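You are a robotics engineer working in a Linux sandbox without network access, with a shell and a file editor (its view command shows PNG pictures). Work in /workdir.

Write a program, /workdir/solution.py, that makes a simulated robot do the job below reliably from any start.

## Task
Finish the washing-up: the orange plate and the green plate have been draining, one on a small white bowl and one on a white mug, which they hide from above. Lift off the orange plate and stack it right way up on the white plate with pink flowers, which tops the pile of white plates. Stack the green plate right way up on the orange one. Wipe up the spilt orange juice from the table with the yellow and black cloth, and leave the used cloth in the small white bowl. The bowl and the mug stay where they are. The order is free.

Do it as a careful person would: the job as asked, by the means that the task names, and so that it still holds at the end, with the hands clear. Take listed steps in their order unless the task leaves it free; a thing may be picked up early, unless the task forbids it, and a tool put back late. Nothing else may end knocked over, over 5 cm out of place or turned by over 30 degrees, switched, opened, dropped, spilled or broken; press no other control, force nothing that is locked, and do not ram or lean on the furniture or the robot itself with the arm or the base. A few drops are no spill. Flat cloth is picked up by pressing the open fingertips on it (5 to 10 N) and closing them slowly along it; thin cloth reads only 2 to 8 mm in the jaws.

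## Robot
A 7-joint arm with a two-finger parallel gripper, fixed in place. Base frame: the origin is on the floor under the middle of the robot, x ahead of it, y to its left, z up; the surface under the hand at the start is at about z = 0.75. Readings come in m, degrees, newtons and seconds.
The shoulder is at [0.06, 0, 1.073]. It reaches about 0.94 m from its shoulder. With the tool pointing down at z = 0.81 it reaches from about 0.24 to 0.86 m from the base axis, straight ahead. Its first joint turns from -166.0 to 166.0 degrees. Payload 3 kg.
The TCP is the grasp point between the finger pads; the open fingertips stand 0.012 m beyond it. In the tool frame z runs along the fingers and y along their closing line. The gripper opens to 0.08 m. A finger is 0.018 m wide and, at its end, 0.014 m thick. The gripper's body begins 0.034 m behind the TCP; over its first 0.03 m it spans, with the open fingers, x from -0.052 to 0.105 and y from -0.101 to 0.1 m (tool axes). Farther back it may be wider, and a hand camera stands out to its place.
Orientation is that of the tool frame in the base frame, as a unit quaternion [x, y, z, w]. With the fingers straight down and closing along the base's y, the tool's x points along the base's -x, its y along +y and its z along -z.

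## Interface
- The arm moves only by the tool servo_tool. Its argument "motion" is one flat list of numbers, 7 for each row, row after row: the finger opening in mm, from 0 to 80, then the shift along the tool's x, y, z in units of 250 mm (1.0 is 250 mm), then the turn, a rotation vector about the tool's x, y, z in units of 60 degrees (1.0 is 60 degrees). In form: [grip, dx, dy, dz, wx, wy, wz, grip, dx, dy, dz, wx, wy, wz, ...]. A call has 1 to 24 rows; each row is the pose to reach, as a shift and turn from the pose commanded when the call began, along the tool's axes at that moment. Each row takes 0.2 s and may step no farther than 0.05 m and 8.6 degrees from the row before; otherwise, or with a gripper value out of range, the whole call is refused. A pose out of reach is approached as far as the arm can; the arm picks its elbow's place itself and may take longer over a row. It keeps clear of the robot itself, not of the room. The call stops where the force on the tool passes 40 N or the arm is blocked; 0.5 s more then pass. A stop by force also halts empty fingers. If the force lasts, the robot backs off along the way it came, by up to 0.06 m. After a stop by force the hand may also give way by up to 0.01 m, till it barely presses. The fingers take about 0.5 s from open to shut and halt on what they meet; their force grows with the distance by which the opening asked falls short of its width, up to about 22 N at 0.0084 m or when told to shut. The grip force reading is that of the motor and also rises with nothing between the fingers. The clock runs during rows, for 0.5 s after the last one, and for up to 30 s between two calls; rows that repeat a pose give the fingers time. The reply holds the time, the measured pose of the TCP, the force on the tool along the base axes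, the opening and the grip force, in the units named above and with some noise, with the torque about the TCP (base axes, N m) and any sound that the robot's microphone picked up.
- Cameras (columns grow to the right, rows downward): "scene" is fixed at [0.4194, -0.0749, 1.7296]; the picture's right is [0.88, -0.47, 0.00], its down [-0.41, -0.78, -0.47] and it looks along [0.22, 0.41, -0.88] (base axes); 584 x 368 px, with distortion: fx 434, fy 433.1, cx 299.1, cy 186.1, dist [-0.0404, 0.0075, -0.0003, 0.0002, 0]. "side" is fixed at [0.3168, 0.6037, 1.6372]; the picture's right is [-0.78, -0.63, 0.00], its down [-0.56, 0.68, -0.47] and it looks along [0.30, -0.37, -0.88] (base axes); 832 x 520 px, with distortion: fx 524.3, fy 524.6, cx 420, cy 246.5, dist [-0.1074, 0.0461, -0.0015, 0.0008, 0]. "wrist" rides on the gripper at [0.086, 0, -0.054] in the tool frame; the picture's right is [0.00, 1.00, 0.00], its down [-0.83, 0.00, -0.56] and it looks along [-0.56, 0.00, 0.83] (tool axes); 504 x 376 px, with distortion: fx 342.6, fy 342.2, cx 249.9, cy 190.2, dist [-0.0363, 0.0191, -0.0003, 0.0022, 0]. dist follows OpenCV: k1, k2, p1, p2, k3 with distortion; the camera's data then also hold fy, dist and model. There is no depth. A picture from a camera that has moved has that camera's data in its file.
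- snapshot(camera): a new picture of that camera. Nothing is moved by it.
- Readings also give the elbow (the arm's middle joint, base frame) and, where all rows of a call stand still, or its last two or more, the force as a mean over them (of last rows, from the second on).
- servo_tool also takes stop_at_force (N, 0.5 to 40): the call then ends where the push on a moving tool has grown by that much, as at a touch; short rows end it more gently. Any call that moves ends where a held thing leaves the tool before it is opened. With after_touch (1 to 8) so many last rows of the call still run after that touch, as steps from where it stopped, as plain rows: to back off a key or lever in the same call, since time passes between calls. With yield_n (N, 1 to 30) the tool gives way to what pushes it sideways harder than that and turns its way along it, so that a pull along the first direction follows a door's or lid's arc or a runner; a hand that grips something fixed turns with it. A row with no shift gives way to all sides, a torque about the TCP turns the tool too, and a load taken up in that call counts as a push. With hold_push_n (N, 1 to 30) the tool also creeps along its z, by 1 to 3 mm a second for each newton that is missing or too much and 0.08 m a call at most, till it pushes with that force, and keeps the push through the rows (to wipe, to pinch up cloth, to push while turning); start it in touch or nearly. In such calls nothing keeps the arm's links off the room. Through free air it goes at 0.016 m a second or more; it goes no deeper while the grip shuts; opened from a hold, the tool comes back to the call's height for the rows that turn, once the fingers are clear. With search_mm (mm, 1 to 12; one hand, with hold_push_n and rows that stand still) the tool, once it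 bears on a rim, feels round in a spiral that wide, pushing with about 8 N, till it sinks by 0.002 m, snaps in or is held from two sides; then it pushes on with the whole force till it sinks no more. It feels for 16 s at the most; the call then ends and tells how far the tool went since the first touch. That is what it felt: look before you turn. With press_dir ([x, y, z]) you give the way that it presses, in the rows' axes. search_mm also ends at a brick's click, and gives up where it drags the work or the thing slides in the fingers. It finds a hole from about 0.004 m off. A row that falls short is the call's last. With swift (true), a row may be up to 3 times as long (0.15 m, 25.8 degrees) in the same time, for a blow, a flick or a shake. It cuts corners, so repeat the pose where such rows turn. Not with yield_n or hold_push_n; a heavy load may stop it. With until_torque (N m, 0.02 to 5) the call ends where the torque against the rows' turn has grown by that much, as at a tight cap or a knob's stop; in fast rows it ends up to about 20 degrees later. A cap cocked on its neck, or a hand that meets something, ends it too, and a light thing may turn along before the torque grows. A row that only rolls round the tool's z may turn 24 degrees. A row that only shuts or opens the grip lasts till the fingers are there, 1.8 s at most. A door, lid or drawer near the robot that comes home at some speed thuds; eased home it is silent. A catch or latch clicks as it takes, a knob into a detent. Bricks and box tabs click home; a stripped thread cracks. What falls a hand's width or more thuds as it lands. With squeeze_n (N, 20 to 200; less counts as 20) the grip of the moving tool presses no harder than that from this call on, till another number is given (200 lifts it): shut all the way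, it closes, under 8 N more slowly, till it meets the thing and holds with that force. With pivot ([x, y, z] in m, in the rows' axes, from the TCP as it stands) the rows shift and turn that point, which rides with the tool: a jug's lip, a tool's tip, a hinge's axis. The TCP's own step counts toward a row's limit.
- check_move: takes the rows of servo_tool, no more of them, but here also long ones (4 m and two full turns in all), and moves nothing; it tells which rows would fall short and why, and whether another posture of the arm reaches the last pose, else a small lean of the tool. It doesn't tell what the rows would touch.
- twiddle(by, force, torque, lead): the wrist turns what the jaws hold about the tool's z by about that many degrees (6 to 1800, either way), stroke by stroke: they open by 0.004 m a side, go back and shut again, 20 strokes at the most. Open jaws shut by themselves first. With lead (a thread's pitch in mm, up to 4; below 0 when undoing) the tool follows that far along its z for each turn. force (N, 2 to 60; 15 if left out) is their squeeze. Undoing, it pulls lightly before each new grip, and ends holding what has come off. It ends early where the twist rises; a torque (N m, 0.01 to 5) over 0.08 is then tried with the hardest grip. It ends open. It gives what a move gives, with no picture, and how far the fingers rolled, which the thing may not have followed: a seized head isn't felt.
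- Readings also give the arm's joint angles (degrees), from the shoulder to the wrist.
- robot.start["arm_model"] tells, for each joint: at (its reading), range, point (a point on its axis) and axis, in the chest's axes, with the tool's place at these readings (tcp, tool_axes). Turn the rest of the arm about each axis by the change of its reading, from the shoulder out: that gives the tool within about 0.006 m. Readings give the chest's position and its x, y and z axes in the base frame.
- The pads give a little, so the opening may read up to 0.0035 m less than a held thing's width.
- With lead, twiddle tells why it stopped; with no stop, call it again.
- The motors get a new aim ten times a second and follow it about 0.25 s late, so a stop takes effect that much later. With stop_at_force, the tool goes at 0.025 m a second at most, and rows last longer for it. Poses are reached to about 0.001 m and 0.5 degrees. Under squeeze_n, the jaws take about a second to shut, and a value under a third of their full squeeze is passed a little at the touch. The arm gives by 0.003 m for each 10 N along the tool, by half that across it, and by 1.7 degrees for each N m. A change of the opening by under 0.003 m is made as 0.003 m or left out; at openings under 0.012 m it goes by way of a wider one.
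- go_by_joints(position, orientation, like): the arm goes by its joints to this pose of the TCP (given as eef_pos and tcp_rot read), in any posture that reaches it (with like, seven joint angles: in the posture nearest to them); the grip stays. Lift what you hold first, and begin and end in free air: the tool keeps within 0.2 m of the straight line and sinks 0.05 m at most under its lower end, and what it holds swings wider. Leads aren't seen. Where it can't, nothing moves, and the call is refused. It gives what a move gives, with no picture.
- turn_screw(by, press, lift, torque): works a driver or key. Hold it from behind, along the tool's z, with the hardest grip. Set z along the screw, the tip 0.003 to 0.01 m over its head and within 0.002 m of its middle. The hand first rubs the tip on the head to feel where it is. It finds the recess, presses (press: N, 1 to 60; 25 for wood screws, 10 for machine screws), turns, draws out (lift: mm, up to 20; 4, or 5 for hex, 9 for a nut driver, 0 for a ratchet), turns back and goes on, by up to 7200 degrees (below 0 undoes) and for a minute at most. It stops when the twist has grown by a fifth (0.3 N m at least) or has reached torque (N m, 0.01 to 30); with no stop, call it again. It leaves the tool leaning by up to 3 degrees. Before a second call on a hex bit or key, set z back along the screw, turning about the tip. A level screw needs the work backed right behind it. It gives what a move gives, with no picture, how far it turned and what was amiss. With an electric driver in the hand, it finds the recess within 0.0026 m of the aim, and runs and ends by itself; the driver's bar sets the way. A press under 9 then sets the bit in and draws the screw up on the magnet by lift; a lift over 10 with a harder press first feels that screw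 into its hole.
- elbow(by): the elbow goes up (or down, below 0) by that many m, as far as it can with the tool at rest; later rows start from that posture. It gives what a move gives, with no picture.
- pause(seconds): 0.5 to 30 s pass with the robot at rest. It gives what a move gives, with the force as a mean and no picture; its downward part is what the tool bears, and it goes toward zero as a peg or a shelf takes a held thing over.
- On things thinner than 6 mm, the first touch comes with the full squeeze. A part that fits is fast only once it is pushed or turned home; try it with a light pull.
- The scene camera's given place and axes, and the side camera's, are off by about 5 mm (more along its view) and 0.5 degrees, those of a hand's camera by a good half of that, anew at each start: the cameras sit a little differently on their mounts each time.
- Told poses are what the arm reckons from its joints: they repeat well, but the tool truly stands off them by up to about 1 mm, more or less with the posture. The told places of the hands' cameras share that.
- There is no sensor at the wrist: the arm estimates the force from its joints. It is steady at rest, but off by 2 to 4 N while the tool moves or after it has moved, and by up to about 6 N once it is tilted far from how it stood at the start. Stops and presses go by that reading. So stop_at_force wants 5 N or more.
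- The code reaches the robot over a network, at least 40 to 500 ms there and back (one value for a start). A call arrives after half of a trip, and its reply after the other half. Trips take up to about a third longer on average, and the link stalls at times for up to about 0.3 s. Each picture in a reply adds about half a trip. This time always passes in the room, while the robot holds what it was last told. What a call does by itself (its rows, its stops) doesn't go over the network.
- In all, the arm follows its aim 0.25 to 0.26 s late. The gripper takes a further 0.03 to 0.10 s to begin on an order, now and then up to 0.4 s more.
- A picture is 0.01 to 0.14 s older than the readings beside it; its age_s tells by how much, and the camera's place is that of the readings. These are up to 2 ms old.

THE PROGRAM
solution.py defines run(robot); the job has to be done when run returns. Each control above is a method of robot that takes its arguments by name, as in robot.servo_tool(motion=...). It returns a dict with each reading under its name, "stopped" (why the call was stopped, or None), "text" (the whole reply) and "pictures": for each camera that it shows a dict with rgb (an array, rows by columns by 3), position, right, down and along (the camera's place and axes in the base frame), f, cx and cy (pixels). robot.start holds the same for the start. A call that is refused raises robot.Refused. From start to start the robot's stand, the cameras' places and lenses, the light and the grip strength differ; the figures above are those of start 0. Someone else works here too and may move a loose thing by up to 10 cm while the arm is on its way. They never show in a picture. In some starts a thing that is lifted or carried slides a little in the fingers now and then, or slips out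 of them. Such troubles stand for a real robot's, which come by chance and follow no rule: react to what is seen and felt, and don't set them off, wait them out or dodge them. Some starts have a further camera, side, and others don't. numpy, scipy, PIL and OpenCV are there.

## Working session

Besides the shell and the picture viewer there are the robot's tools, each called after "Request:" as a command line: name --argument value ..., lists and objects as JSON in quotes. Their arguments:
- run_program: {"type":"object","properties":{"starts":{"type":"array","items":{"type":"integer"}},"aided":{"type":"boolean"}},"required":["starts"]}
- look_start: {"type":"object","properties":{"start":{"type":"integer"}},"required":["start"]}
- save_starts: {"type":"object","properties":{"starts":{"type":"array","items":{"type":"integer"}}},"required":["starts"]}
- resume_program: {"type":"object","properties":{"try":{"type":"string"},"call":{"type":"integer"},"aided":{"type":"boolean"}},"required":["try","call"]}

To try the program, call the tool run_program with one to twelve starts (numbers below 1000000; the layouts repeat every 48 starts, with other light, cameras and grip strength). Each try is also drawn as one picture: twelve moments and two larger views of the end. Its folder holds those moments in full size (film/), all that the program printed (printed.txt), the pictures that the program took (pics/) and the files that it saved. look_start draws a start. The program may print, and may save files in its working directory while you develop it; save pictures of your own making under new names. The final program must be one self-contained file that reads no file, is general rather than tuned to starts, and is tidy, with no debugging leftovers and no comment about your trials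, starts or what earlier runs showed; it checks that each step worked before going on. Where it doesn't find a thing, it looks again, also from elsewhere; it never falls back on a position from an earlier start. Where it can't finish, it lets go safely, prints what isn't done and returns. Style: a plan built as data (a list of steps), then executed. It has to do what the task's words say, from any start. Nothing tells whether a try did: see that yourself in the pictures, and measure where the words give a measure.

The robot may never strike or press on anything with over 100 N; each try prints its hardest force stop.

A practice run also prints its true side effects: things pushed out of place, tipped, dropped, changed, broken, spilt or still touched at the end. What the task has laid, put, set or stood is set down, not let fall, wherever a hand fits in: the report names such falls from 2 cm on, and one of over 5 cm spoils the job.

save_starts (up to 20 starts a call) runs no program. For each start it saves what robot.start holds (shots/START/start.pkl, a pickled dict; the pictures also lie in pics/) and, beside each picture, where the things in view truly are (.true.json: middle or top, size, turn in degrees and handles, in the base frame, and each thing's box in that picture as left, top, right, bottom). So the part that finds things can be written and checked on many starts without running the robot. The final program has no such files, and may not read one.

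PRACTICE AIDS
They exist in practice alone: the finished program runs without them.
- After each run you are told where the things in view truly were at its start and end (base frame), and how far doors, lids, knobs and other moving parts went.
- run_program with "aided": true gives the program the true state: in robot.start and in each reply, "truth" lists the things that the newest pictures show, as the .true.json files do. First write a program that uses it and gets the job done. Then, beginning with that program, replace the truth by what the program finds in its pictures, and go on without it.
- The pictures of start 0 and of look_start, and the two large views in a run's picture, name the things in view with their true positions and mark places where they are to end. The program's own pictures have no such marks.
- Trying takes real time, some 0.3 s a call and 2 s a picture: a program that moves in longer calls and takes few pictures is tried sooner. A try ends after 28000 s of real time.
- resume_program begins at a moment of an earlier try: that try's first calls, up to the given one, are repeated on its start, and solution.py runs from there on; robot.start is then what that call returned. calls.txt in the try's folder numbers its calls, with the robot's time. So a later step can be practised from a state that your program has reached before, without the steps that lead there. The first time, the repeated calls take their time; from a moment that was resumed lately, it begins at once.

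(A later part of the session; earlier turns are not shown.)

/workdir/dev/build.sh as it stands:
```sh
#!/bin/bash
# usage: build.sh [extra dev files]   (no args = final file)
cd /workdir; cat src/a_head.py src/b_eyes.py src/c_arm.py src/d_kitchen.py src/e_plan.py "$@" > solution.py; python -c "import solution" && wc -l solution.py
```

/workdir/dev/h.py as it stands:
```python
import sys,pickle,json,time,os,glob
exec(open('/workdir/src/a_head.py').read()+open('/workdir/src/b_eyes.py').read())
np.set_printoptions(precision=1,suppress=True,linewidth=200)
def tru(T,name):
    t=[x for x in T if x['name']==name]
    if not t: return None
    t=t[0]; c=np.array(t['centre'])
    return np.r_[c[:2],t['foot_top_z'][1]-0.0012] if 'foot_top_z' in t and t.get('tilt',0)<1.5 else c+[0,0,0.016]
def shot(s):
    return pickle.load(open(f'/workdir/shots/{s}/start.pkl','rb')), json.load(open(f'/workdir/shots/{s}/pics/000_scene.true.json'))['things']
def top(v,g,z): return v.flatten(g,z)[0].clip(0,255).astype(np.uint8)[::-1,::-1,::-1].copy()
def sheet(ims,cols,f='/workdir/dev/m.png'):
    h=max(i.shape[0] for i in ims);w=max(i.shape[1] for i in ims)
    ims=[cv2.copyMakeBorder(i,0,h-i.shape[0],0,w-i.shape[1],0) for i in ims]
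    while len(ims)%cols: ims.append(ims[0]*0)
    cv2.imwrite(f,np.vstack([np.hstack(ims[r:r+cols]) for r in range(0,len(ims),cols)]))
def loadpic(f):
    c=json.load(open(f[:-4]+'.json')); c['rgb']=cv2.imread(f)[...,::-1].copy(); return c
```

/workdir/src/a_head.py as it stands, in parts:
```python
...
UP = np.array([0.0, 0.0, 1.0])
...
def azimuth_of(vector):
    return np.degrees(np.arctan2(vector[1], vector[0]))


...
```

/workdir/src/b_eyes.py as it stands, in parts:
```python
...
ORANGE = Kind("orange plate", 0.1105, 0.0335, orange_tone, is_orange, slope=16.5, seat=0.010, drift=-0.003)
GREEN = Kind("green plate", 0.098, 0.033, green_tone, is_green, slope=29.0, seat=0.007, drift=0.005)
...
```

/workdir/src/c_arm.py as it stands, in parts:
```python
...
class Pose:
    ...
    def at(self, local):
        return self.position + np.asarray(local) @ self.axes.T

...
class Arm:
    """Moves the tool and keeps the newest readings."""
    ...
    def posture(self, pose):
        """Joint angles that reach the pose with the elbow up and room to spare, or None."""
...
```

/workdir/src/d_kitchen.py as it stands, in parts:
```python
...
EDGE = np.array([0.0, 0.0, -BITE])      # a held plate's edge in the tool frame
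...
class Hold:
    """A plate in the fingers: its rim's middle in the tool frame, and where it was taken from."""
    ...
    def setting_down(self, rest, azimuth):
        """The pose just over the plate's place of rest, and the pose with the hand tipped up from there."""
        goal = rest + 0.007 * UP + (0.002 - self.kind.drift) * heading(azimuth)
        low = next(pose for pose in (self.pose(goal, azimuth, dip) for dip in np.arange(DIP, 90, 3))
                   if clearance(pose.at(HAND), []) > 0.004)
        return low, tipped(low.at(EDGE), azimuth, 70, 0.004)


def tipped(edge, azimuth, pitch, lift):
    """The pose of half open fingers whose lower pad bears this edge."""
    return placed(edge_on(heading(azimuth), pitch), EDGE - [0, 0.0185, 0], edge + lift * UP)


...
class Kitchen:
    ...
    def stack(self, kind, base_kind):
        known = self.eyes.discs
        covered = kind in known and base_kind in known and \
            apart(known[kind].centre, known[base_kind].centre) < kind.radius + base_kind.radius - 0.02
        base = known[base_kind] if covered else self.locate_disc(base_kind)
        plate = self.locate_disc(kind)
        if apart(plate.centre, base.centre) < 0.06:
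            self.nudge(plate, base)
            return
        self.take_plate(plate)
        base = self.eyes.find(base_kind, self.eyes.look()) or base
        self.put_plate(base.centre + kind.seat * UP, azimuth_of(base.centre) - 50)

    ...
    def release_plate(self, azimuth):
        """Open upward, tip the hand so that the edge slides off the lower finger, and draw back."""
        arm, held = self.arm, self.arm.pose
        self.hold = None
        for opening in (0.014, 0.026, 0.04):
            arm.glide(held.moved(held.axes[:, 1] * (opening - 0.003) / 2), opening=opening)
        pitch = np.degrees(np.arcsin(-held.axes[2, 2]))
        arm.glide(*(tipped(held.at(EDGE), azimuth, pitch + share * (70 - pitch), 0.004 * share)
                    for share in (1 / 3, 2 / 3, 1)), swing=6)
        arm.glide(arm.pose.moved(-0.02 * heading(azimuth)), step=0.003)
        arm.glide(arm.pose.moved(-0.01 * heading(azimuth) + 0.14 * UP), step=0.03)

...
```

Request:
run_program --starts '[19,20,21,22,23,24,25,26,27,28,29,30]'

```text
start 19: the program ran to its end; ended at 138 s after 94 calls; force stops 0; side effects: none; picture: runs/009_start19/film.png
truly, at the start (base frame, m): plastic plate middle [0.58, 0.16, 0.819], turned -90.0 degrees; flowered plate middle [0.886, 0.212, 0.802], turned -90.0 degrees; ribbed plate middle [0.39, 0.3, 0.847], turned -90.0 degrees; microfibre cloth middle [0.715, 0.464, 0.768], its own corners [[0.606, 0.496, 0.755], [0.715, 0.46, 0.753], [0.763, 0.423, 0.753], [0.717, 0.46, 0.791]], 31% lying open; enamel mug middle [0.39, 0.285, 0.79], turned -90.0 degrees
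truly, at the end (base frame, m): plastic plate middle [0.885, 0.214, 0.813], turned -36.0 degrees; ribbed plate middle [0.887, 0.215, 0.819], turned -63.0 degrees; microfibre cloth middle [0.715, 0.464, 0.768], its own corners [[0.606, 0.496, 0.755], [0.715, 0.46, 0.753], [0.763, 0.423, 0.753], [0.717, 0.46, 0.791]], 31% lying open; cereal bowl middle [0.58, 0.16, 0.784], turned -90.0 degrees; lettered plate middle [0.886, 0.213, 0.794], turned -90.0 degrees; large soup plate middle [0.881, 0.221, 0.787], turned -90.0 degrees; large soup plate middle [0.884, 0.224, 0.777], turned 40.0 degrees; large soup plate middle [0.884, 0.223, 0.769], turned -80.0 degrees; hanging loop middle [0.754, 0.396, 0.753]; tumbler middle [0.61, -0.075, 0.796], turned -90.0 degrees
truly, parts that move: room door turns from 0 (shut) to 85 (open) degrees: 0 at the start, 0 to 0 on the way, 0 at the end
Not yet (stack the orange plate on the flowered plate): it doesn't look done.
The washing-up is finished.

start 20: the program ran to its end; ended at 98 s after 79 calls; force stops 0; side effects: none; picture: runs/009_start20/film.png
truly, at the start (base frame, m): plastic plate middle [0.58, 0.11, 0.819], turned -90.0 degrees; flowered plate middle [0.886, 0.161, 0.802], turned -90.0 degrees; ribbed plate middle [0.39, 0.25, 0.847], turned -90.0 degrees; microfibre cloth middle [0.715, 0.413, 0.768], its own corners [[0.606, 0.446, 0.755], [0.715, 0.41, 0.753], [0.763, 0.373, 0.753], [0.717, 0.41, 0.791]], 31% lying open; enamel mug middle [0.39, 0.235, 0.79], turned -90.0 degrees
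truly, at the end (base frame, m): plastic plate middle [0.885, 0.164, 0.813], turned -35.0 degrees; ribbed plate middle [0.879, 0.175, 0.821], turned -59.0 degrees; microfibre cloth middle [0.715, 0.413, 0.768], its own corners [[0.606, 0.446, 0.755], [0.715, 0.41, 0.753], [0.763, 0.373, 0.753], [0.717, 0.41, 0.791]], 31% lying open; cereal bowl middle [0.58, 0.11, 0.784], turned -90.0 degrees; lettered plate middle [0.885, 0.163, 0.794], turned -90.0 degrees; large soup plate middle [0.881, 0.171, 0.787], turned -90.0 degrees; large soup plate middle [0.884, 0.174, 0.777], turned 40.0 degrees; large soup plate middle [0.884, 0.173, 0.769], turned -80.0 degrees; hanging loop middle [0.754, 0.345, 0.753]; tumbler middle [0.61, -0.125, 0.796], turned -90.0 degrees
truly, parts that move: room door turns from 0 (shut) to 85 (open) degrees: 0 at the start, 0 to 0 on the way, 0 at the end
The washing-up is finished.

start 21: the program ran to its end; ended at 86 s after 79 calls; force stops 0; side effects: none; picture: runs/009_start21/film.png
truly, at the start (base frame, m): plastic plate middle [0.58, 0.16, 0.819], turned -90.0 degrees; flowered plate middle [0.886, 0.212, 0.802], turned -90.0 degrees; ribbed plate middle [0.39, 0.3, 0.847], turned -90.0 degrees; microfibre cloth middle [0.715, 0.464, 0.768], its own corners [[0.606, 0.496, 0.755], [0.715, 0.46, 0.753], [0.763, 0.423, 0.753], [0.717, 0.46, 0.791]], 31% lying open; cereal bowl middle [0.58, 0.16, 0.784], turned -90.0 degrees; enamel mug middle [0.39, 0.285, 0.79], turned -90.0 degrees
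truly, at the end (base frame, m): plastic plate middle [0.879, 0.222, 0.813], turned -35.0 degrees; ribbed plate middle [0.879, 0.222, 0.819], turned -61.0 degrees; microfibre cloth middle [0.715, 0.464, 0.768], its own corners [[0.606, 0.496, 0.755], [0.715, 0.46, 0.753], [0.763, 0.423, 0.753], [0.717, 0.46, 0.791]], 31% lying open; cereal bowl middle [0.58, 0.16, 0.784], turned -90.0 degrees; lettered plate middle [0.879, 0.221, 0.794], turned -88.0 degrees; large soup plate middle [0.881, 0.221, 0.787], turned -90.0 degrees; large soup plate middle [0.884, 0.224, 0.777], turned 40.0 degrees; large soup plate middle [0.883, 0.224, 0.769], turned -80.0 degrees; hanging loop middle [0.754, 0.396, 0.753]
truly, parts that move: room door turns from 0 (shut) to 85 (open) degrees: 0 at the start, 0 to 0 on the way, 0 at the end
The washing-up is finished.

start 22: the program ran to its end; ended at 105 s after 94 calls; force stops 0; side effects: none; picture: runs/009_start22/film.png
truly, at the start (base frame, m): plastic plate middle [0.58, 0.16, 0.819], turned -90.0 degrees; flowered plate middle [0.886, 0.212, 0.802], turned -90.0 degrees; ribbed plate middle [0.39, 0.3, 0.847], turned -90.0 degrees; microfibre cloth middle [0.715, 0.464, 0.768], its own corners [[0.606, 0.496, 0.755], [0.715, 0.46, 0.753], [0.763, 0.423, 0.753], [0.717, 0.46, 0.791]], 31% lying open; enamel mug middle [0.39, 0.285, 0.79], turned -90.0 degrees; tumbler middle [0.61, -0.075, 0.796], turned -90.0 degrees; tumbler middle [0.622, -0.168, 0.796], turned -90.0 degrees
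truly, at the end (base frame, m): plastic plate middle [0.886, 0.215, 0.814], turned -40.0 degrees; ribbed plate middle [0.887, 0.215, 0.82], turned -62.0 degrees; microfibre cloth middle [0.715, 0.464, 0.768], its own corners [[0.606, 0.496, 0.755], [0.715, 0.46, 0.753], [0.763, 0.423, 0.753], [0.717, 0.46, 0.791]], 31% lying open; cereal bowl middle [0.58, 0.16, 0.784], turned -90.0 degrees; lettered plate middle [0.886, 0.213, 0.794], turned -90.0 degrees; large soup plate middle [0.881, 0.221, 0.787], turned -90.0 degrees; large soup plate middle [0.884, 0.224, 0.777], turned 40.0 degrees; large soup plate middle [0.883, 0.223, 0.769], turned -80.0 degrees; hanging loop middle [0.754, 0.396, 0.753]; tumbler middle [0.61, -0.075, 0.796], turned -90.0 degrees
truly, parts that move: room door turns from 0 (shut) to 85 (open) degrees: 0 at the start, 0 to 0 on the way, 0 at the end
Not yet (stack the orange plate on the flowered plate): it doesn't look done.
The washing-up is finished.

start 23: the program ran to its end; ended at 118 s after 79 calls; force stops 0; side effects: none; picture: runs/009_start23/film.png
truly, at the start (base frame, m): plastic plate middle [0.58, 0.11, 0.819], turned -90.0 degrees; flowered plate middle [0.886, 0.161, 0.802], turned -90.0 degrees; ribbed plate middle [0.39, 0.25, 0.847], turned -90.0 degrees; microfibre cloth middle [0.715, 0.413, 0.768], its own corners [[0.606, 0.446, 0.755], [0.715, 0.41, 0.753], [0.763, 0.373, 0.753], [0.717, 0.41, 0.791]], 31% lying open; cereal bowl middle [0.58, 0.11, 0.784], turned -90.0 degrees; enamel mug middle [0.39, 0.235, 0.79], turned -90.0 degrees; hanging loop middle [0.754, 0.345, 0.753]; tumbler middle [0.61, -0.125, 0.796], turned -90.0 degrees; large soup plate middle [0.88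, 0.17, 0.787], turned -90.0 degrees; lettered plate middle [0.885, 0.161, 0.794], turned -90.0 degrees; large soup plate middle [0.884, 0.174, 0.777], turned 40.0 degrees; large soup plate middle [0.884, 0.173, 0.769], turned -80.0 degrees
truly, at the end (base frame, m): plastic plate middle [0.885, 0.164, 0.814], turned -37.0 degrees; ribbed plate middle [0.887, 0.168, 0.82], turned -59.0 degrees; microfibre cloth middle [0.715, 0.413, 0.768], its own corners [[0.606, 0.446, 0.755], [0.715, 0.41, 0.753], [0.763, 0.373, 0.753], [0.717, 0.41, 0.791]], 31% lying open; cereal bowl middle [0.58, 0.11, 0.784], turned -90.0 degrees; lettered plate middle [0.885, 0.162, 0.794], turned -90.0 degrees; large soup plate middle [0.881, 0.171, 0.787], turned -90.0 degrees; large soup plate middle [0.884, 0.174, 0.777], turned 40.0 degrees; large soup plate middle [0.884, 0.173, 0.769], turned -80.0 degrees; hanging loop middle [0.754, 0.345, 0.753]; tumbler middle [0.61, -0.125, 0.796], turned -90.0 degrees
truly, parts that move: room door turns from 0 (shut) to 85 (open) degrees: 0 at the start, 0 to 0 on the way, 0 at the end
The washing-up is finished.

start 24: the program ran to its end; ended at 130 s after 79 calls; force stops 0; side effects: none; picture: runs/009_start24/film.png
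truly, at the start (base frame, m): plastic plate middle [0.58, 0.16, 0.819], turned -90.0 degrees; flowered plate middle [0.886, 0.212, 0.802], turned -90.0 degrees; ribbed plate middle [0.39, 0.3, 0.847], turned -90.0 degrees; microfibre cloth middle [0.715, 0.464, 0.768], its own corners [[0.606, 0.496, 0.755], [0.715, 0.46, 0.753], [0.763, 0.423, 0.753], [0.717, 0.46, 0.791]], 31% lying open; cereal bowl middle [0.58, 0.16, 0.784], turned -90.0 degrees; enamel mug middle [0.39, 0.285, 0.79], turned -90.0 degrees; tumbler middle [0.61, -0.075, 0.796], turned -90.0 degrees
truly, at the end (base frame, m): plastic plate middle [0.879, 0.222, 0.814], turned -36.0 degrees; flowered plate middle [0.879, 0.219, 0.802], turned -90.0 degrees; ribbed plate middle [0.88, 0.221, 0.819], turned -62.0 degrees; microfibre cloth middle [0.715, 0.464, 0.768], its own corners [[0.606, 0.496, 0.755], [0.715, 0.46, 0.753], [0.763, 0.423, 0.753], [0.717, 0.46, 0.791]], 31% lying open; cereal bowl middle [0.58, 0.16, 0.784], turned -90.0 degrees; lettered plate middle [0.88, 0.218, 0.794], turned -89.0 degrees; large soup plate middle [0.881, 0.222, 0.787], turned -90.0 degrees; large soup plate middle [0.884, 0.224, 0.777], turned 40.0 degrees; large soup plate middle [0.883, 0.224, 0.769], turned -80.0 degrees; hanging loop middle [0.754, 0.396, 0.753]; tumbler middle [0.61, -0.075, 0.796], turned -90.0 degrees
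truly, parts that move: room door turns from 0 (shut) to 85 (open) degrees: 0 at the start, 0 to 0 on the way, 0 at the end
The washing-up is finished.

start 25: the program ran to its end; ended at 90 s after 79 calls; force stops 0; side effects: none; picture: runs/009_start25/film.png
truly, at the start (base frame, m): plastic plate middle [0.58, 0.16, 0.819], turned -90.0 degrees; flowered plate middle [0.886, 0.212, 0.802], turned -90.0 degrees; ribbed plate middle [0.39, 0.3, 0.847], turned -90.0 degrees; microfibre cloth middle [0.715, 0.464, 0.768], its own corners [[0.606, 0.496, 0.755], [0.715, 0.46, 0.753], [0.763, 0.423, 0.753], [0.717, 0.46, 0.791]], 31% lying open; cereal bowl middle [0.58, 0.16, 0.784], turned -90.0 degrees; enamel mug middle [0.39, 0.285, 0.79], turned -90.0 degrees; tumbler middle [0.61, -0.075, 0.796], turned -90.0 degrees; tumbler middle [0.622, -0.168, 0.796], turned -90.0 degrees
truly, at the end (base frame, m): plastic plate middle [0.884, 0.216, 0.814], turned -38.0 degrees; ribbed plate middle [0.881, 0.221, 0.82], turned -61.0 degrees; microfibre cloth middle [0.715, 0.464, 0.768], its own corners [[0.606, 0.496, 0.755], [0.715, 0.46, 0.753], [0.763, 0.423, 0.753], [0.717, 0.46, 0.791]], 31% lying open; cereal bowl middle [0.58, 0.16, 0.784], turned -90.0 degrees; lettered plate middle [0.883, 0.215, 0.794], turned -90.0 degrees; large soup plate middle [0.881, 0.221, 0.787], turned -90.0 degrees; large soup plate middle [0.884, 0.224, 0.777], turned 40.0 degrees; large soup plate middle [0.883, 0.224, 0.769], turned -80.0 degrees; hanging loop middle [0.754, 0.396, 0.753]; tumbler middle [0.61, -0.075, 0.796], turned -90.0 degrees
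truly, parts that move: room door turns from 0 (shut) to 85 (open) degrees: 0 at the start, 0 to 0 on the way, 0 at the end
The washing-up is finished.

start 26: the program ran to its end; ended at 88 s after 79 calls; force stops 0; side effects: none; picture: runs/009_start26/film.png
truly, at the start (base frame, m): plastic plate middle [0.58, 0.16, 0.819], turned -90.0 degrees; flowered plate middle [0.886, 0.211, 0.802], turned -90.0 degrees; ribbed plate middle [0.39, 0.3, 0.847], turned -90.0 degrees; microfibre cloth middle [0.715, 0.463, 0.768], its own corners [[0.607, 0.496, 0.755], [0.715, 0.46, 0.753], [0.763, 0.423, 0.753], [0.717, 0.46, 0.791]], 31% lying open; enamel mug middle [0.39, 0.285, 0.79], turned -90.0 degrees; tumbler middle [0.61, -0.075, 0.796], turned -90.0 degrees
truly, at the end (base frame, m): plastic plate middle [0.885, 0.215, 0.814], turned -39.0 degrees; ribbed plate middle [0.887, 0.217, 0.82], turned -62.0 degrees; microfibre cloth middle [0.715, 0.463, 0.768], its own corners [[0.607, 0.496, 0.755], [0.715, 0.46, 0.753], [0.763, 0.423, 0.753], [0.717, 0.46, 0.791]], 31% lying open; cereal bowl middle [0.58, 0.16, 0.784], turned -90.0 degrees; lettered plate middle [0.885, 0.213, 0.794], turned -90.0 degrees; large soup plate middle [0.881, 0.221, 0.787], turned -90.0 degrees; large soup plate middle [0.884, 0.224, 0.777], turned 40.0 degrees; large soup plate middle [0.884, 0.223, 0.769], turned -80.0 degrees; hanging loop middle [0.754, 0.395, 0.753]; tumbler middle [0.61, -0.075, 0.796], turned -90.0 degrees
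truly, parts that move: room door turns from 0 (shut) to 85 (open) degrees: 0 at the start, 0 to 0 on the way, 0 at the end
The washing-up is finished.

start 27: the program ran to its end; ended at 94 s after 79 calls; force stops 0; side effects: none; picture: runs/009_start27/film.png
truly, at the start (base frame, m): plastic plate middle [0.58, 0.16, 0.819], turned -90.0 degrees; flowered plate middle [0.886, 0.211, 0.802], turned -90.0 degrees; ribbed plate middle [0.39, 0.3, 0.847], turned -90.0 degrees; microfibre cloth middle [0.715, 0.463, 0.768], its own corners [[0.607, 0.496, 0.755], [0.715, 0.46, 0.753], [0.763, 0.423, 0.753], [0.717, 0.46, 0.791]], 31% lying open; cereal bowl middle [0.58, 0.16, 0.784], turned -90.0 degrees; tumbler middle [0.61, -0.075, 0.796], turned -90.0 degrees; tumbler middle [0.622, -0.168, 0.796], turned -90.0 degrees; spoon middle [0.548, -0.39, 0.759], turned 93.0 degrees; spoon middle [0.592, -0.39, 0.759], turned 88.0 degrees; fork middle [0.636, -0.39, 0.761], turned 92.0 degrees
truly, at the end (base frame, m): plastic plate middle [0.885, 0.216, 0.814], turned -39.0 degrees; ribbed plate middle [0.886, 0.216, 0.82], turned -62.0 degrees; microfibre cloth middle [0.715, 0.463, 0.768], its own corners [[0.607, 0.496, 0.755], [0.715, 0.46, 0.753], [0.763, 0.423, 0.753], [0.717, 0.46, 0.791]], 31% lying open; cereal bowl middle [0.58, 0.16, 0.784], turned -90.0 degrees; lettered plate middle [0.886, 0.212, 0.794], turned -90.0 degrees; large soup plate middle [0.881, 0.221, 0.787], turned -90.0 degrees; large soup plate middle [0.884, 0.224, 0.777], turned 40.0 degrees; large soup plate middle [0.884, 0.223, 0.769], turned -80.0 degrees; hanging loop middle [0.754, 0.395, 0.753]; tumbler middle [0.61, -0.075, 0.796], turned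 -90.0 degrees
truly, parts that move: room door turns from 0 (shut) to 85 (open) degrees: 0 at the start, 0 to 0 on the way, 0 at the end
The washing-up is finished.

start 28: the program ran to its end; ended at 87 s after 79 calls; force stops 0; side effects: none; picture: runs/009_start28/film.png
truly, at the start (base frame, m): plastic plate middle [0.58, 0.16, 0.819], turned -90.0 degrees; flowered plate middle [0.886, 0.211, 0.802], turned -90.0 degrees; ribbed plate middle [0.39, 0.3, 0.847], turned -90.0 degrees; microfibre cloth middle [0.715, 0.463, 0.768], its own corners [[0.607, 0.496, 0.755], [0.715, 0.46, 0.753], [0.763, 0.423, 0.753], [0.717, 0.46, 0.791]], 31% lying open; cereal bowl middle [0.58, 0.16, 0.784], turned -90.0 degrees; enamel mug middle [0.39, 0.285, 0.79], turned -90.0 degrees; tumbler middle [0.61, -0.075, 0.796], turned -90.0 degrees
truly, at the end (base frame, m): plastic plate middle [0.885, 0.215, 0.814], turned -37.0 degrees; ribbed plate middle [0.882, 0.218, 0.82], turned -62.0 degrees; microfibre cloth middle [0.715, 0.463, 0.768], its own corners [[0.607, 0.496, 0.755], [0.715, 0.46, 0.753], [0.763, 0.423, 0.753], [0.717, 0.46, 0.791]], 31% lying open; cereal bowl middle [0.58, 0.16, 0.784], turned -90.0 degrees; lettered plate middle [0.885, 0.214, 0.794], turned -90.0 degrees; large soup plate middle [0.881, 0.221, 0.787], turned -90.0 degrees; large soup plate middle [0.884, 0.224, 0.777], turned 40.0 degrees; large soup plate middle [0.884, 0.223, 0.769], turned -80.0 degrees; hanging loop middle [0.754, 0.395, 0.753]; tumbler middle [0.61, -0.075, 0.796], turned -90.0 degrees
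The washing-up is finished.

start 29: the program ran to its end; ended at 96 s after 79 calls; force stops 0; side effects: none; picture: runs/009_start29/film.png
truly, at the start (base frame, m): plastic plate middle [0.58, 0.16, 0.819], turned -90.0 degrees; flowered plate middle [0.886, 0.211, 0.802], turned -90.0 degrees; ribbed plate middle [0.39, 0.3, 0.847], turned -90.0 degrees; microfibre cloth middle [0.715, 0.463, 0.768], its own corners [[0.607, 0.496, 0.755], [0.715, 0.46, 0.753], [0.763, 0.423, 0.753], [0.717, 0.46, 0.791]], 31% lying open; cereal bowl middle [0.58, 0.16, 0.784], turned -90.0 degrees; tumbler middle [0.61, -0.075, 0.796], turned -90.0 degrees; tumbler middle [0.622, -0.168, 0.796], turned -90.0 degrees; enamel mug middle [0.39, 0.285, 0.79], turned -90.0 degrees
truly, at the end (base frame, m): plastic plate middle [0.886, 0.213, 0.813], turned -35.0 degrees; ribbed plate middle [0.885, 0.214, 0.819], turned -63.0 degrees; microfibre cloth middle [0.715, 0.463, 0.768], its own corners [[0.607, 0.496, 0.755], [0.715, 0.46, 0.753], [0.763, 0.423, 0.753], [0.717, 0.46, 0.791]], 31% lying open; cereal bowl middle [0.58, 0.16, 0.784], turned -90.0 degrees; lettered plate middle [0.886, 0.212, 0.794], turned -90.0 degrees; large soup plate middle [0.881, 0.221, 0.787], turned -90.0 degrees; large soup plate middle [0.884, 0.224, 0.777], turned 40.0 degrees; large soup plate middle [0.884, 0.223, 0.769], turned -80.0 degrees; hanging loop middle [0.754, 0.395, 0.753]; tumbler middle [0.61, -0.075, 0.796], turned -90.0 degrees
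The washing-up is finished.

start 30: the program ran to its end; ended at 88 s after 79 calls; force stops 0; side effects: none; picture: runs/009_start30/film.png
truly, at the start (base frame, m): plastic plate middle [0.58, 0.16, 0.819], turned -90.0 degrees; flowered plate middle [0.886, 0.212, 0.802], turned -90.0 degrees; ribbed plate middle [0.39, 0.3, 0.847], turned -90.0 degrees; microfibre cloth middle [0.715, 0.464, 0.768], its own corners [[0.606, 0.496, 0.755], [0.715, 0.46, 0.753], [0.763, 0.423, 0.753], [0.717, 0.46, 0.791]], 31% lying open; enamel mug middle [0.39, 0.285, 0.79], turned -90.0 degrees; tumbler middle [0.61, -0.075, 0.796], turned -90.0 degrees
truly, at the end (base frame, m): plastic plate middle [0.88, 0.221, 0.814], turned -37.0 degrees; ribbed plate middle [0.881, 0.223, 0.82], turned -60.0 degrees; microfibre cloth middle [0.715, 0.464, 0.768], its own corners [[0.606, 0.496, 0.755], [0.715, 0.46, 0.753], [0.763, 0.423, 0.753], [0.717, 0.46, 0.791]], 31% lying open; cereal bowl middle [0.58, 0.16, 0.784], turned -90.0 degrees; large soup plate middle [0.881, 0.221, 0.787], turned -90.0 degrees; large soup plate middle [0.884, 0.224, 0.777], turned 40.0 degrees; large soup plate middle [0.883, 0.224, 0.769], turned -80.0 degrees; hanging loop middle [0.754, 0.396, 0.753]
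truly, parts that move: room door turns from 0 (shut) to 85 (open) degrees: 0 at the start, 0 to 0 on the way, 0 at the end
The washing-up is finished.
```

```bash
cd /workdir; for s in 19 22 21 24 30 20; do echo "== $s"; grep -E "Eyes follow|Kitchen locate|nudge" runs/009_start$s/log.txt | sed -E 's/Kitchen locate.*->/loc/; s/ misfit.*//; s/ plate//g; s/\[3\]//' | cut -c1-110; done; grep "^  send" runs/009_start19/log.txt | sed -n 5,19p | cut -c1-200
```

```text
== 19
loc flowered[0.887 0.213 0.813] t0.1  0.3s
loc orange[0.579 0.16  0.83 ] t0.1  0.4s
Eyes follow orange[0.579 0.158 0.832] t0.0  -> orange[0.579 0.158 0.833] t0.3
Eyes follow orange[0.886 0.211 0.882] t7.2  -> orange[0.882 0.212 0.883] t7.3
loc orange[0.869 0.229 0.835] t11.0  1.1s
loc orange[0.869 0.229 0.835] t11.1  0.6s
Kitchen nudge orange[0.869 0.229 0.835] t11.1 flowered[0.886 0.21  0.816] t0.3 -> None  0.1s
loc orange[0.884 0.212 0.827] t2.5  1.3s
loc orange[0.884 0.213 0.827] t2.3  0.8s
loc green[0.389 0.299 0.863] t0.1  0.9s
Eyes follow green[0.389 0.3   0.864] t0.2  -> green[0.389 0.3   0.864] t0.5
Eyes follow green[0.885 0.214 0.893] t7.6  -> green[0.883 0.215 0.894] t8.2
loc green[0.886 0.215 0.835] t0.9  1.4s
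== 22
loc flowered[0.887 0.207 0.815] t0.4  0.4s
loc orange[0.579 0.157 0.832] t0.2  0.4s
Eyes follow orange[0.579 0.157 0.832] t0.1  -> orange[0.578 0.157 0.833] t0.3
Eyes follow orange[0.886 0.211 0.881] t7.5  -> orange[0.881 0.21  0.882] t7.7
loc orange[0.865 0.232 0.835] t12.4  1.1s
loc orange[0.864 0.231 0.836] t13.0  0.6s
Kitchen nudge orange[0.864 0.231 0.836] t13.0 flowered[0.885 0.209 0.816] t0.3 -> None  0.1s
loc orange[0.885 0.211 0.827] t1.8  1.1s
loc orange[0.885 0.212 0.827] t1.7  0.8s
loc green[0.389 0.298 0.861] t0.1  0.9s
Eyes follow green[0.389 0.298 0.862] t0.1  -> green[0.388 0.298 0.862] t0.4
Eyes follow green[0.886 0.217 0.892] t7.5  -> green[0.884 0.217 0.892] t8.1
loc green[0.886 0.214 0.832] t1.2  1.4s
== 21
loc flowered[0.888 0.212 0.818] t0.1  0.3s
loc orange[0.581 0.16  0.835] t0.1  0.4s
Eyes follow orange[0.581 0.16  0.835] t0.1  -> orange[0.581 0.16  0.836] t0.2
Eyes follow orange[0.887 0.21  0.885] t7.2  -> orange[0.887 0.209 0.888] t7.4
loc orange[0.883 0.22  0.832] t5.3  1.3s
loc orange[0.883 0.22  0.832] t5.3  0.7s
loc green[0.391 0.299 0.862] t0.2  0.6s
Eyes follow green[0.392 0.3   0.862] t0.1  -> green[0.392 0.299 0.863] t0.4
Eyes follow green[0.883 0.219 0.905] t7.6  -> green[0.881 0.219 0.907] t8.4
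loc green[0.88  0.222 0.834] t0.7  1.3s
== 24
loc flowered[0.891 0.211 0.817] t0.1  0.4s
loc orange[0.584 0.16  0.834] t0.3  0.4s
Eyes follow orange[0.58  0.159 0.835] t0.3  -> orange[0.58  0.159 0.836] t0.6
Eyes follow orange[0.885 0.21  0.883] t7.7  -> orange[0.884 0.209 0.887] t7.8
loc orange[0.883 0.217 0.832] t5.0  0.8s
loc orange[0.883 0.217 0.832] t5.0  0.7s
loc green[0.389 0.299 0.863] t0.2  0.7s
Eyes follow green[0.39  0.299 0.863] t0.3  -> green[0.389 0.299 0.863] t0.5
Eyes follow green[0.883 0.217 0.903] t7.8  -> green[0.881 0.217 0.905] t8.5
loc green[0.88  0.219 0.835] t2.3  1.5s
== 30
loc flowered[0.887 0.214 0.818] t0.2  0.4s
loc orange[0.58  0.161 0.835] t0.3  0.4s
Eyes follow orange[0.581 0.161 0.835] t0.1  -> orange[0.581 0.16  0.836] t0.2
Eyes follow orange[0.887 0.211 0.885] t7.4  -> orange[0.887 0.21  0.886] t7.4
loc orange[0.885 0.218 0.832] t4.6  0.9s
loc orange[0.885 0.218 0.832] t4.6  0.7s
loc green[0.391 0.301 0.863] t0.0  0.7s
Eyes follow green[0.391 0.301 0.863] t0.1  -> green[0.391 0.301 0.863] t0.2
Eyes follow green[0.885 0.219 0.903] t7.5  -> green[0.884 0.219 0.905] t7.9
loc green[0.883 0.224 0.835] t2.8  1.4s
== 20
loc flowered[0.884 0.162 0.817] t0.0  0.4s
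loc orange[0.579 0.11  0.834] t0.3  0.4s
Eyes follow orange[0.581 0.11  0.835] t0.0  -> orange[0.581 0.11  0.836] t0.3
Eyes follow orange[0.888 0.161 0.883] t7.3  -> orange[0.888 0.163 0.885] t7.5
loc orange[0.888 0.163 0.83 ] t2.9  1.0s
loc orange[0.888 0.163 0.83 ] t3.0  0.8s
loc green[0.391 0.25  0.862] t0.3  0.6s
Eyes follow green[0.391 0.25  0.862] t0.3  -> green[0.391 0.249 0.863] t0.5
Eyes follow green[0.888 0.162 0.889] t7.8  -> green[0.886 0.161 0.89 ] t9.1
loc green[0.881 0.174 0.836] t3.4  1.6s
  send True t36.7 p[0.8068, 0.2699, 0.8914] F[2.1, -3.5, -2.1] gap0.0028 q[35, 52, -9, 78, -80, 53, -148]  
  send True t39.9 p[0.8141, 0.2649, 0.8626] F[1.5, -2.3, -2.3] gap0.0028 q[34, 56, -9, 75, -80, 51, -146]  
  send True t41.5 p[0.8143, 0.2657, 0.8422] F[1.4, -1.9, 2.1] gap0.0028 q[34, 59, -9, 74, -81, 52, -144] {'stop_at_force': 6} 
  send True t42.6 p[0.8166, 0.2633, 0.8459] F[1.5, -2.4, -2.1] gap0.0139 q[34, 59, -9, 73, -80, 52, -145]  
  send True t44.2 p[0.8183, 0.2638, 0.8532] F[1.4, -3.9, -2.8] gap0.026 q[34, 58, -9, 74, -80, 51, -146]  
  send True t45.7 p[0.82, 0.2604, 0.8592] F[1.0, -2.8, -2.0] gap0.04 q[34, 57, -9, 74, -80, 51, -146]  
  send True t48.4 p[0.822, 0.2601, 0.8463] F[-0.7, -1.4, -2.4] gap0.04 q[11, 61, 18, 62, -41, 54, -192]  
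  send True t50.7 p[0.8071, 0.2721, 0.8465] F[1.2, -2.3, 0.3] gap0.04 q[12, 58, 18, 66, -42, 53, -189]  
  send True t52.7 p[0.7988, 0.2773, 0.9866] F[0.4, -2.5, -0.6] gap0.04 q[10, 47, 21, 66, -37, 64, -194]  
  send True t67.7 p[0.8387, 0.209, 0.8797] F[-0.6, -0.5, -0.9] gap0.04 q[16, 56, -1, 63, 1, 51, 0]  
  send True t69.3 p[0.8386, 0.209, 0.8798] F[-0.6, -0.5, 0.2] gap0.0 q[16, 56, -1, 64, 1, 50, 0]  
  send False t72.7 p[0.8391, 0.2093, 0.8286] F[-0.9, -0.2, 2.8] gap0.0 q[16, 61, -1, 62, 1, 47, 1] {'stop_at_force': 5} stopped in row 8: the force on the tool changed by as much as was asked; the com
  send True t75.3 p[0.8569, 0.1904, 0.8175] F[-1.2, 1.2, 2.0] gap0.0 q[14, 66, -1, 54, 1, 50, -1] {'hold_push_n': 5} 
  send True t76.8 p[0.8575, 0.1905, 0.8867] F[-1.0, -0.7, 0.4] gap0.0 q[14, 60, -1, 55, 1, 55, -1]  
  send True t78.3 p[0.8577, 0.1908, 0.9797] F[-0.4, 0.6, -1.1] gap0.0 q[14, 54, -1, 51, 1, 65, -1]  
```

```bash
cd /workdir; for s in 19 22 21 24 30 20 23 25 26 27 28 29; do echo $s $(grep -E "put_plate" runs/009_start$s/log.txt | cut -c18-50) $(grep -A1 "Kitchen stack" runs/009_start$s/log.txt | grep -c x) $(grep -B1 "is_stacked" runs/009_start$s/log.txt | grep locate | sed -E 's/.*-> [a-z ]*//; s/ [0-9.]*s$//'); done
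cat > dev/t6.py <<'E'
exec(open('dev/h.py').read()); exec(open('src/c_arm.py').read()); exec(open('src/d_kitchen.py').read())
class F: start=shot(0)[0]
a=Arm(F)
for y0 in (.11,.16,.21):
  c=np.array([0.886,y0+.05,0.83])
  for k in (ORANGE,GREEN):
    h=Hold(k,c,0); print(y0,k.name,end=': ')
    for d in (-60,-55,-50,-45):
        az=azimuth_of(c)+d; low,_=h.setting_down(c,az)
        print(d,[(lambda q: None if q is None else int(q[6]))(a.posture(p)) for p in [low]+[tipped(low.at(EDGE),az,t,0.004) for t in (70,78,85)]],end=' ')
    print()
E
python dev/t6.py
```

```text
19 [0.885 0.21 0.826] -36.647 -> N [0.884 0.215 0.838] -36.365 -> N 0 [0.869 0.229 0.835] t11.0 [0.884 0.212 0.827] t2.5 [0.886 0.215 0.835] t0.9
22 [0.886 0.209 0.825] -36.732 -> N [0.885 0.212 0.835] -36.509 -> N 0 [0.865 0.232 0.835] t12.4 [0.885 0.211 0.827] t1.8 [0.886 0.214 0.832] t1.2
21 [0.888 0.212 0.829] -36.593 -> N [0.883 0.22 0.839] -36.037 -> N 0 [0.883 0.22 0.832] t5.3 [0.88 0.222 0.834] t0.7
24 [0.886 0.21 0.829] -36.641 -> N [0.883 0.217 0.839] -36.168 -> N 0 [0.883 0.217 0.832] t5.0 [0.88 0.219 0.835] t2.3
30 [0.887 0.212 0.829] -36.551 -> N [0.885 0.218 0.839] -36.157 -> N 0 [0.885 0.218 0.832] t4.6 [0.883 0.224 0.835] t2.8
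20 [0.887 0.162 0.828] -39.659 -> N [0.888 0.163 0.836] -39.583 -> N 0 [0.888 0.163 0.83 ] t2.9 [0.881 0.174 0.836] t3.4
23 [0.886 0.162 0.831] -39.664 -> N [0.886 0.163 0.838] -39.563 -> N 0 [0.886 0.163 0.831] t3.2 [0.888 0.168 0.836] t1.9
25 [0.887 0.21 0.829] -36.667 -> N [0.887 0.213 0.837] -36.484 -> N 0 [0.887 0.213 0.83 ] t3.5 [0.882 0.22 0.835] t1.9
26 [0.888 0.212 0.829] -36.567 -> N [0.887 0.216 0.839] -36.282 -> N 0 [0.886 0.215 0.831] t3.8 [0.888 0.219 0.836] t1.6
27 [0.886 0.215 0.836] -36.349 -> N [0.886 0.215 0.84 ] -36.336 -> N 0 [0.887 0.218 0.837] t2.9 [0.887 0.218 0.837] t2.1
28 [0.887 0.211 0.826] -36.615 -> N [0.887 0.213 0.836] -36.467 -> N 0 [0.887 0.213 0.828] t3.3 [0.883 0.217 0.834] t1.4
29 [0.886 0.213 0.829] -36.503 -> N [0.888 0.214 0.837] -36.452 -> N 0 [0.888 0.213 0.829] t0.9 [0.885 0.216 0.835] t0.6
0.11 orange plate: -60 [-148, -189, -196, -201] -55 [-145, -193, -200, None] -50 [-142, -198, None, None] -45 [-139, -201, None, None] 
0.11 green plate: -60 [-157, -189, -196, -201] -55 [-155, -194, -201, None] -50 [-154, -198, None, None] -45 [-152, -201, None, None] 
0.16 orange plate: -60 [-151, -190, -196, None] -55 [-147, -194, -201, None] -50 [-144, -198, None, None] -45 [-141, -201, None, None] 
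0.16 green plate: -60 [-159, -191, -197, None] -55 [-157, -194, -201, None] -50 [-156, -199, None, None] -45 [-154, -201, None, None] 
0.21 orange plate: -60 [-154, None, None, None] -55 [-150, -196, None, None] -50 [-147, -200, None, None] -45 [-143, None, None, None] 
0.21 green plate: -60 [-162, None, None, None] -55 [-160, -196, None, None] -50 [-159, -200, None, None] -45 [-157, None, None, None] 
```

```bash
cd /workdir; python - <<'E'
s=open('src/d_kitchen.py').read()
s=s.replace("goal = rest + 0.007 * UP","goal = rest + 0.010 * UP").replace("azimuth_of(base.centre) - 50","azimuth_of(base.centre) - 55")
s=s.replace("pitch + share * (70 - pitch), 0.004 * share)","pitch + share * (76 - pitch), 0.004 * share)")
open('src/d_kitchen.py','w').write(s)
E
dev/build.sh dev/trace.py; python - <<'E'
exec(open('/workdir/dev/h.py').read())
print({s:round(float(tru(shot(s)[1],'plastic plate')[1]),2) for s in range(36)})
E
```

```text
1009 solution.py
{0: 0.21, 1: 0.11, 2: 0.16, 3: 0.16, 4: 0.21, 5: 0.11, 6: 0.16, 7: 0.16, 8: 0.21, 9: 0.11, 10: 0.16, 11: 0.16, 12: 0.21, 13: 0.11, 14: 0.16, 15: 0.16, 16: 0.21, 17: 0.11, 18: 0.16, 19: 0.16, 20: 0.11, 21: 0.16, 22: 0.16, 23: 0.11, 24: 0.16, 25: 0.16, 26: 0.16, 27: 0.16, 28: 0.16, 29: 0.16, 30: 0.16, 31: 0.16, 32: 0.16, 33: 0.16, 34: 0.16, 35: 0.16}
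```

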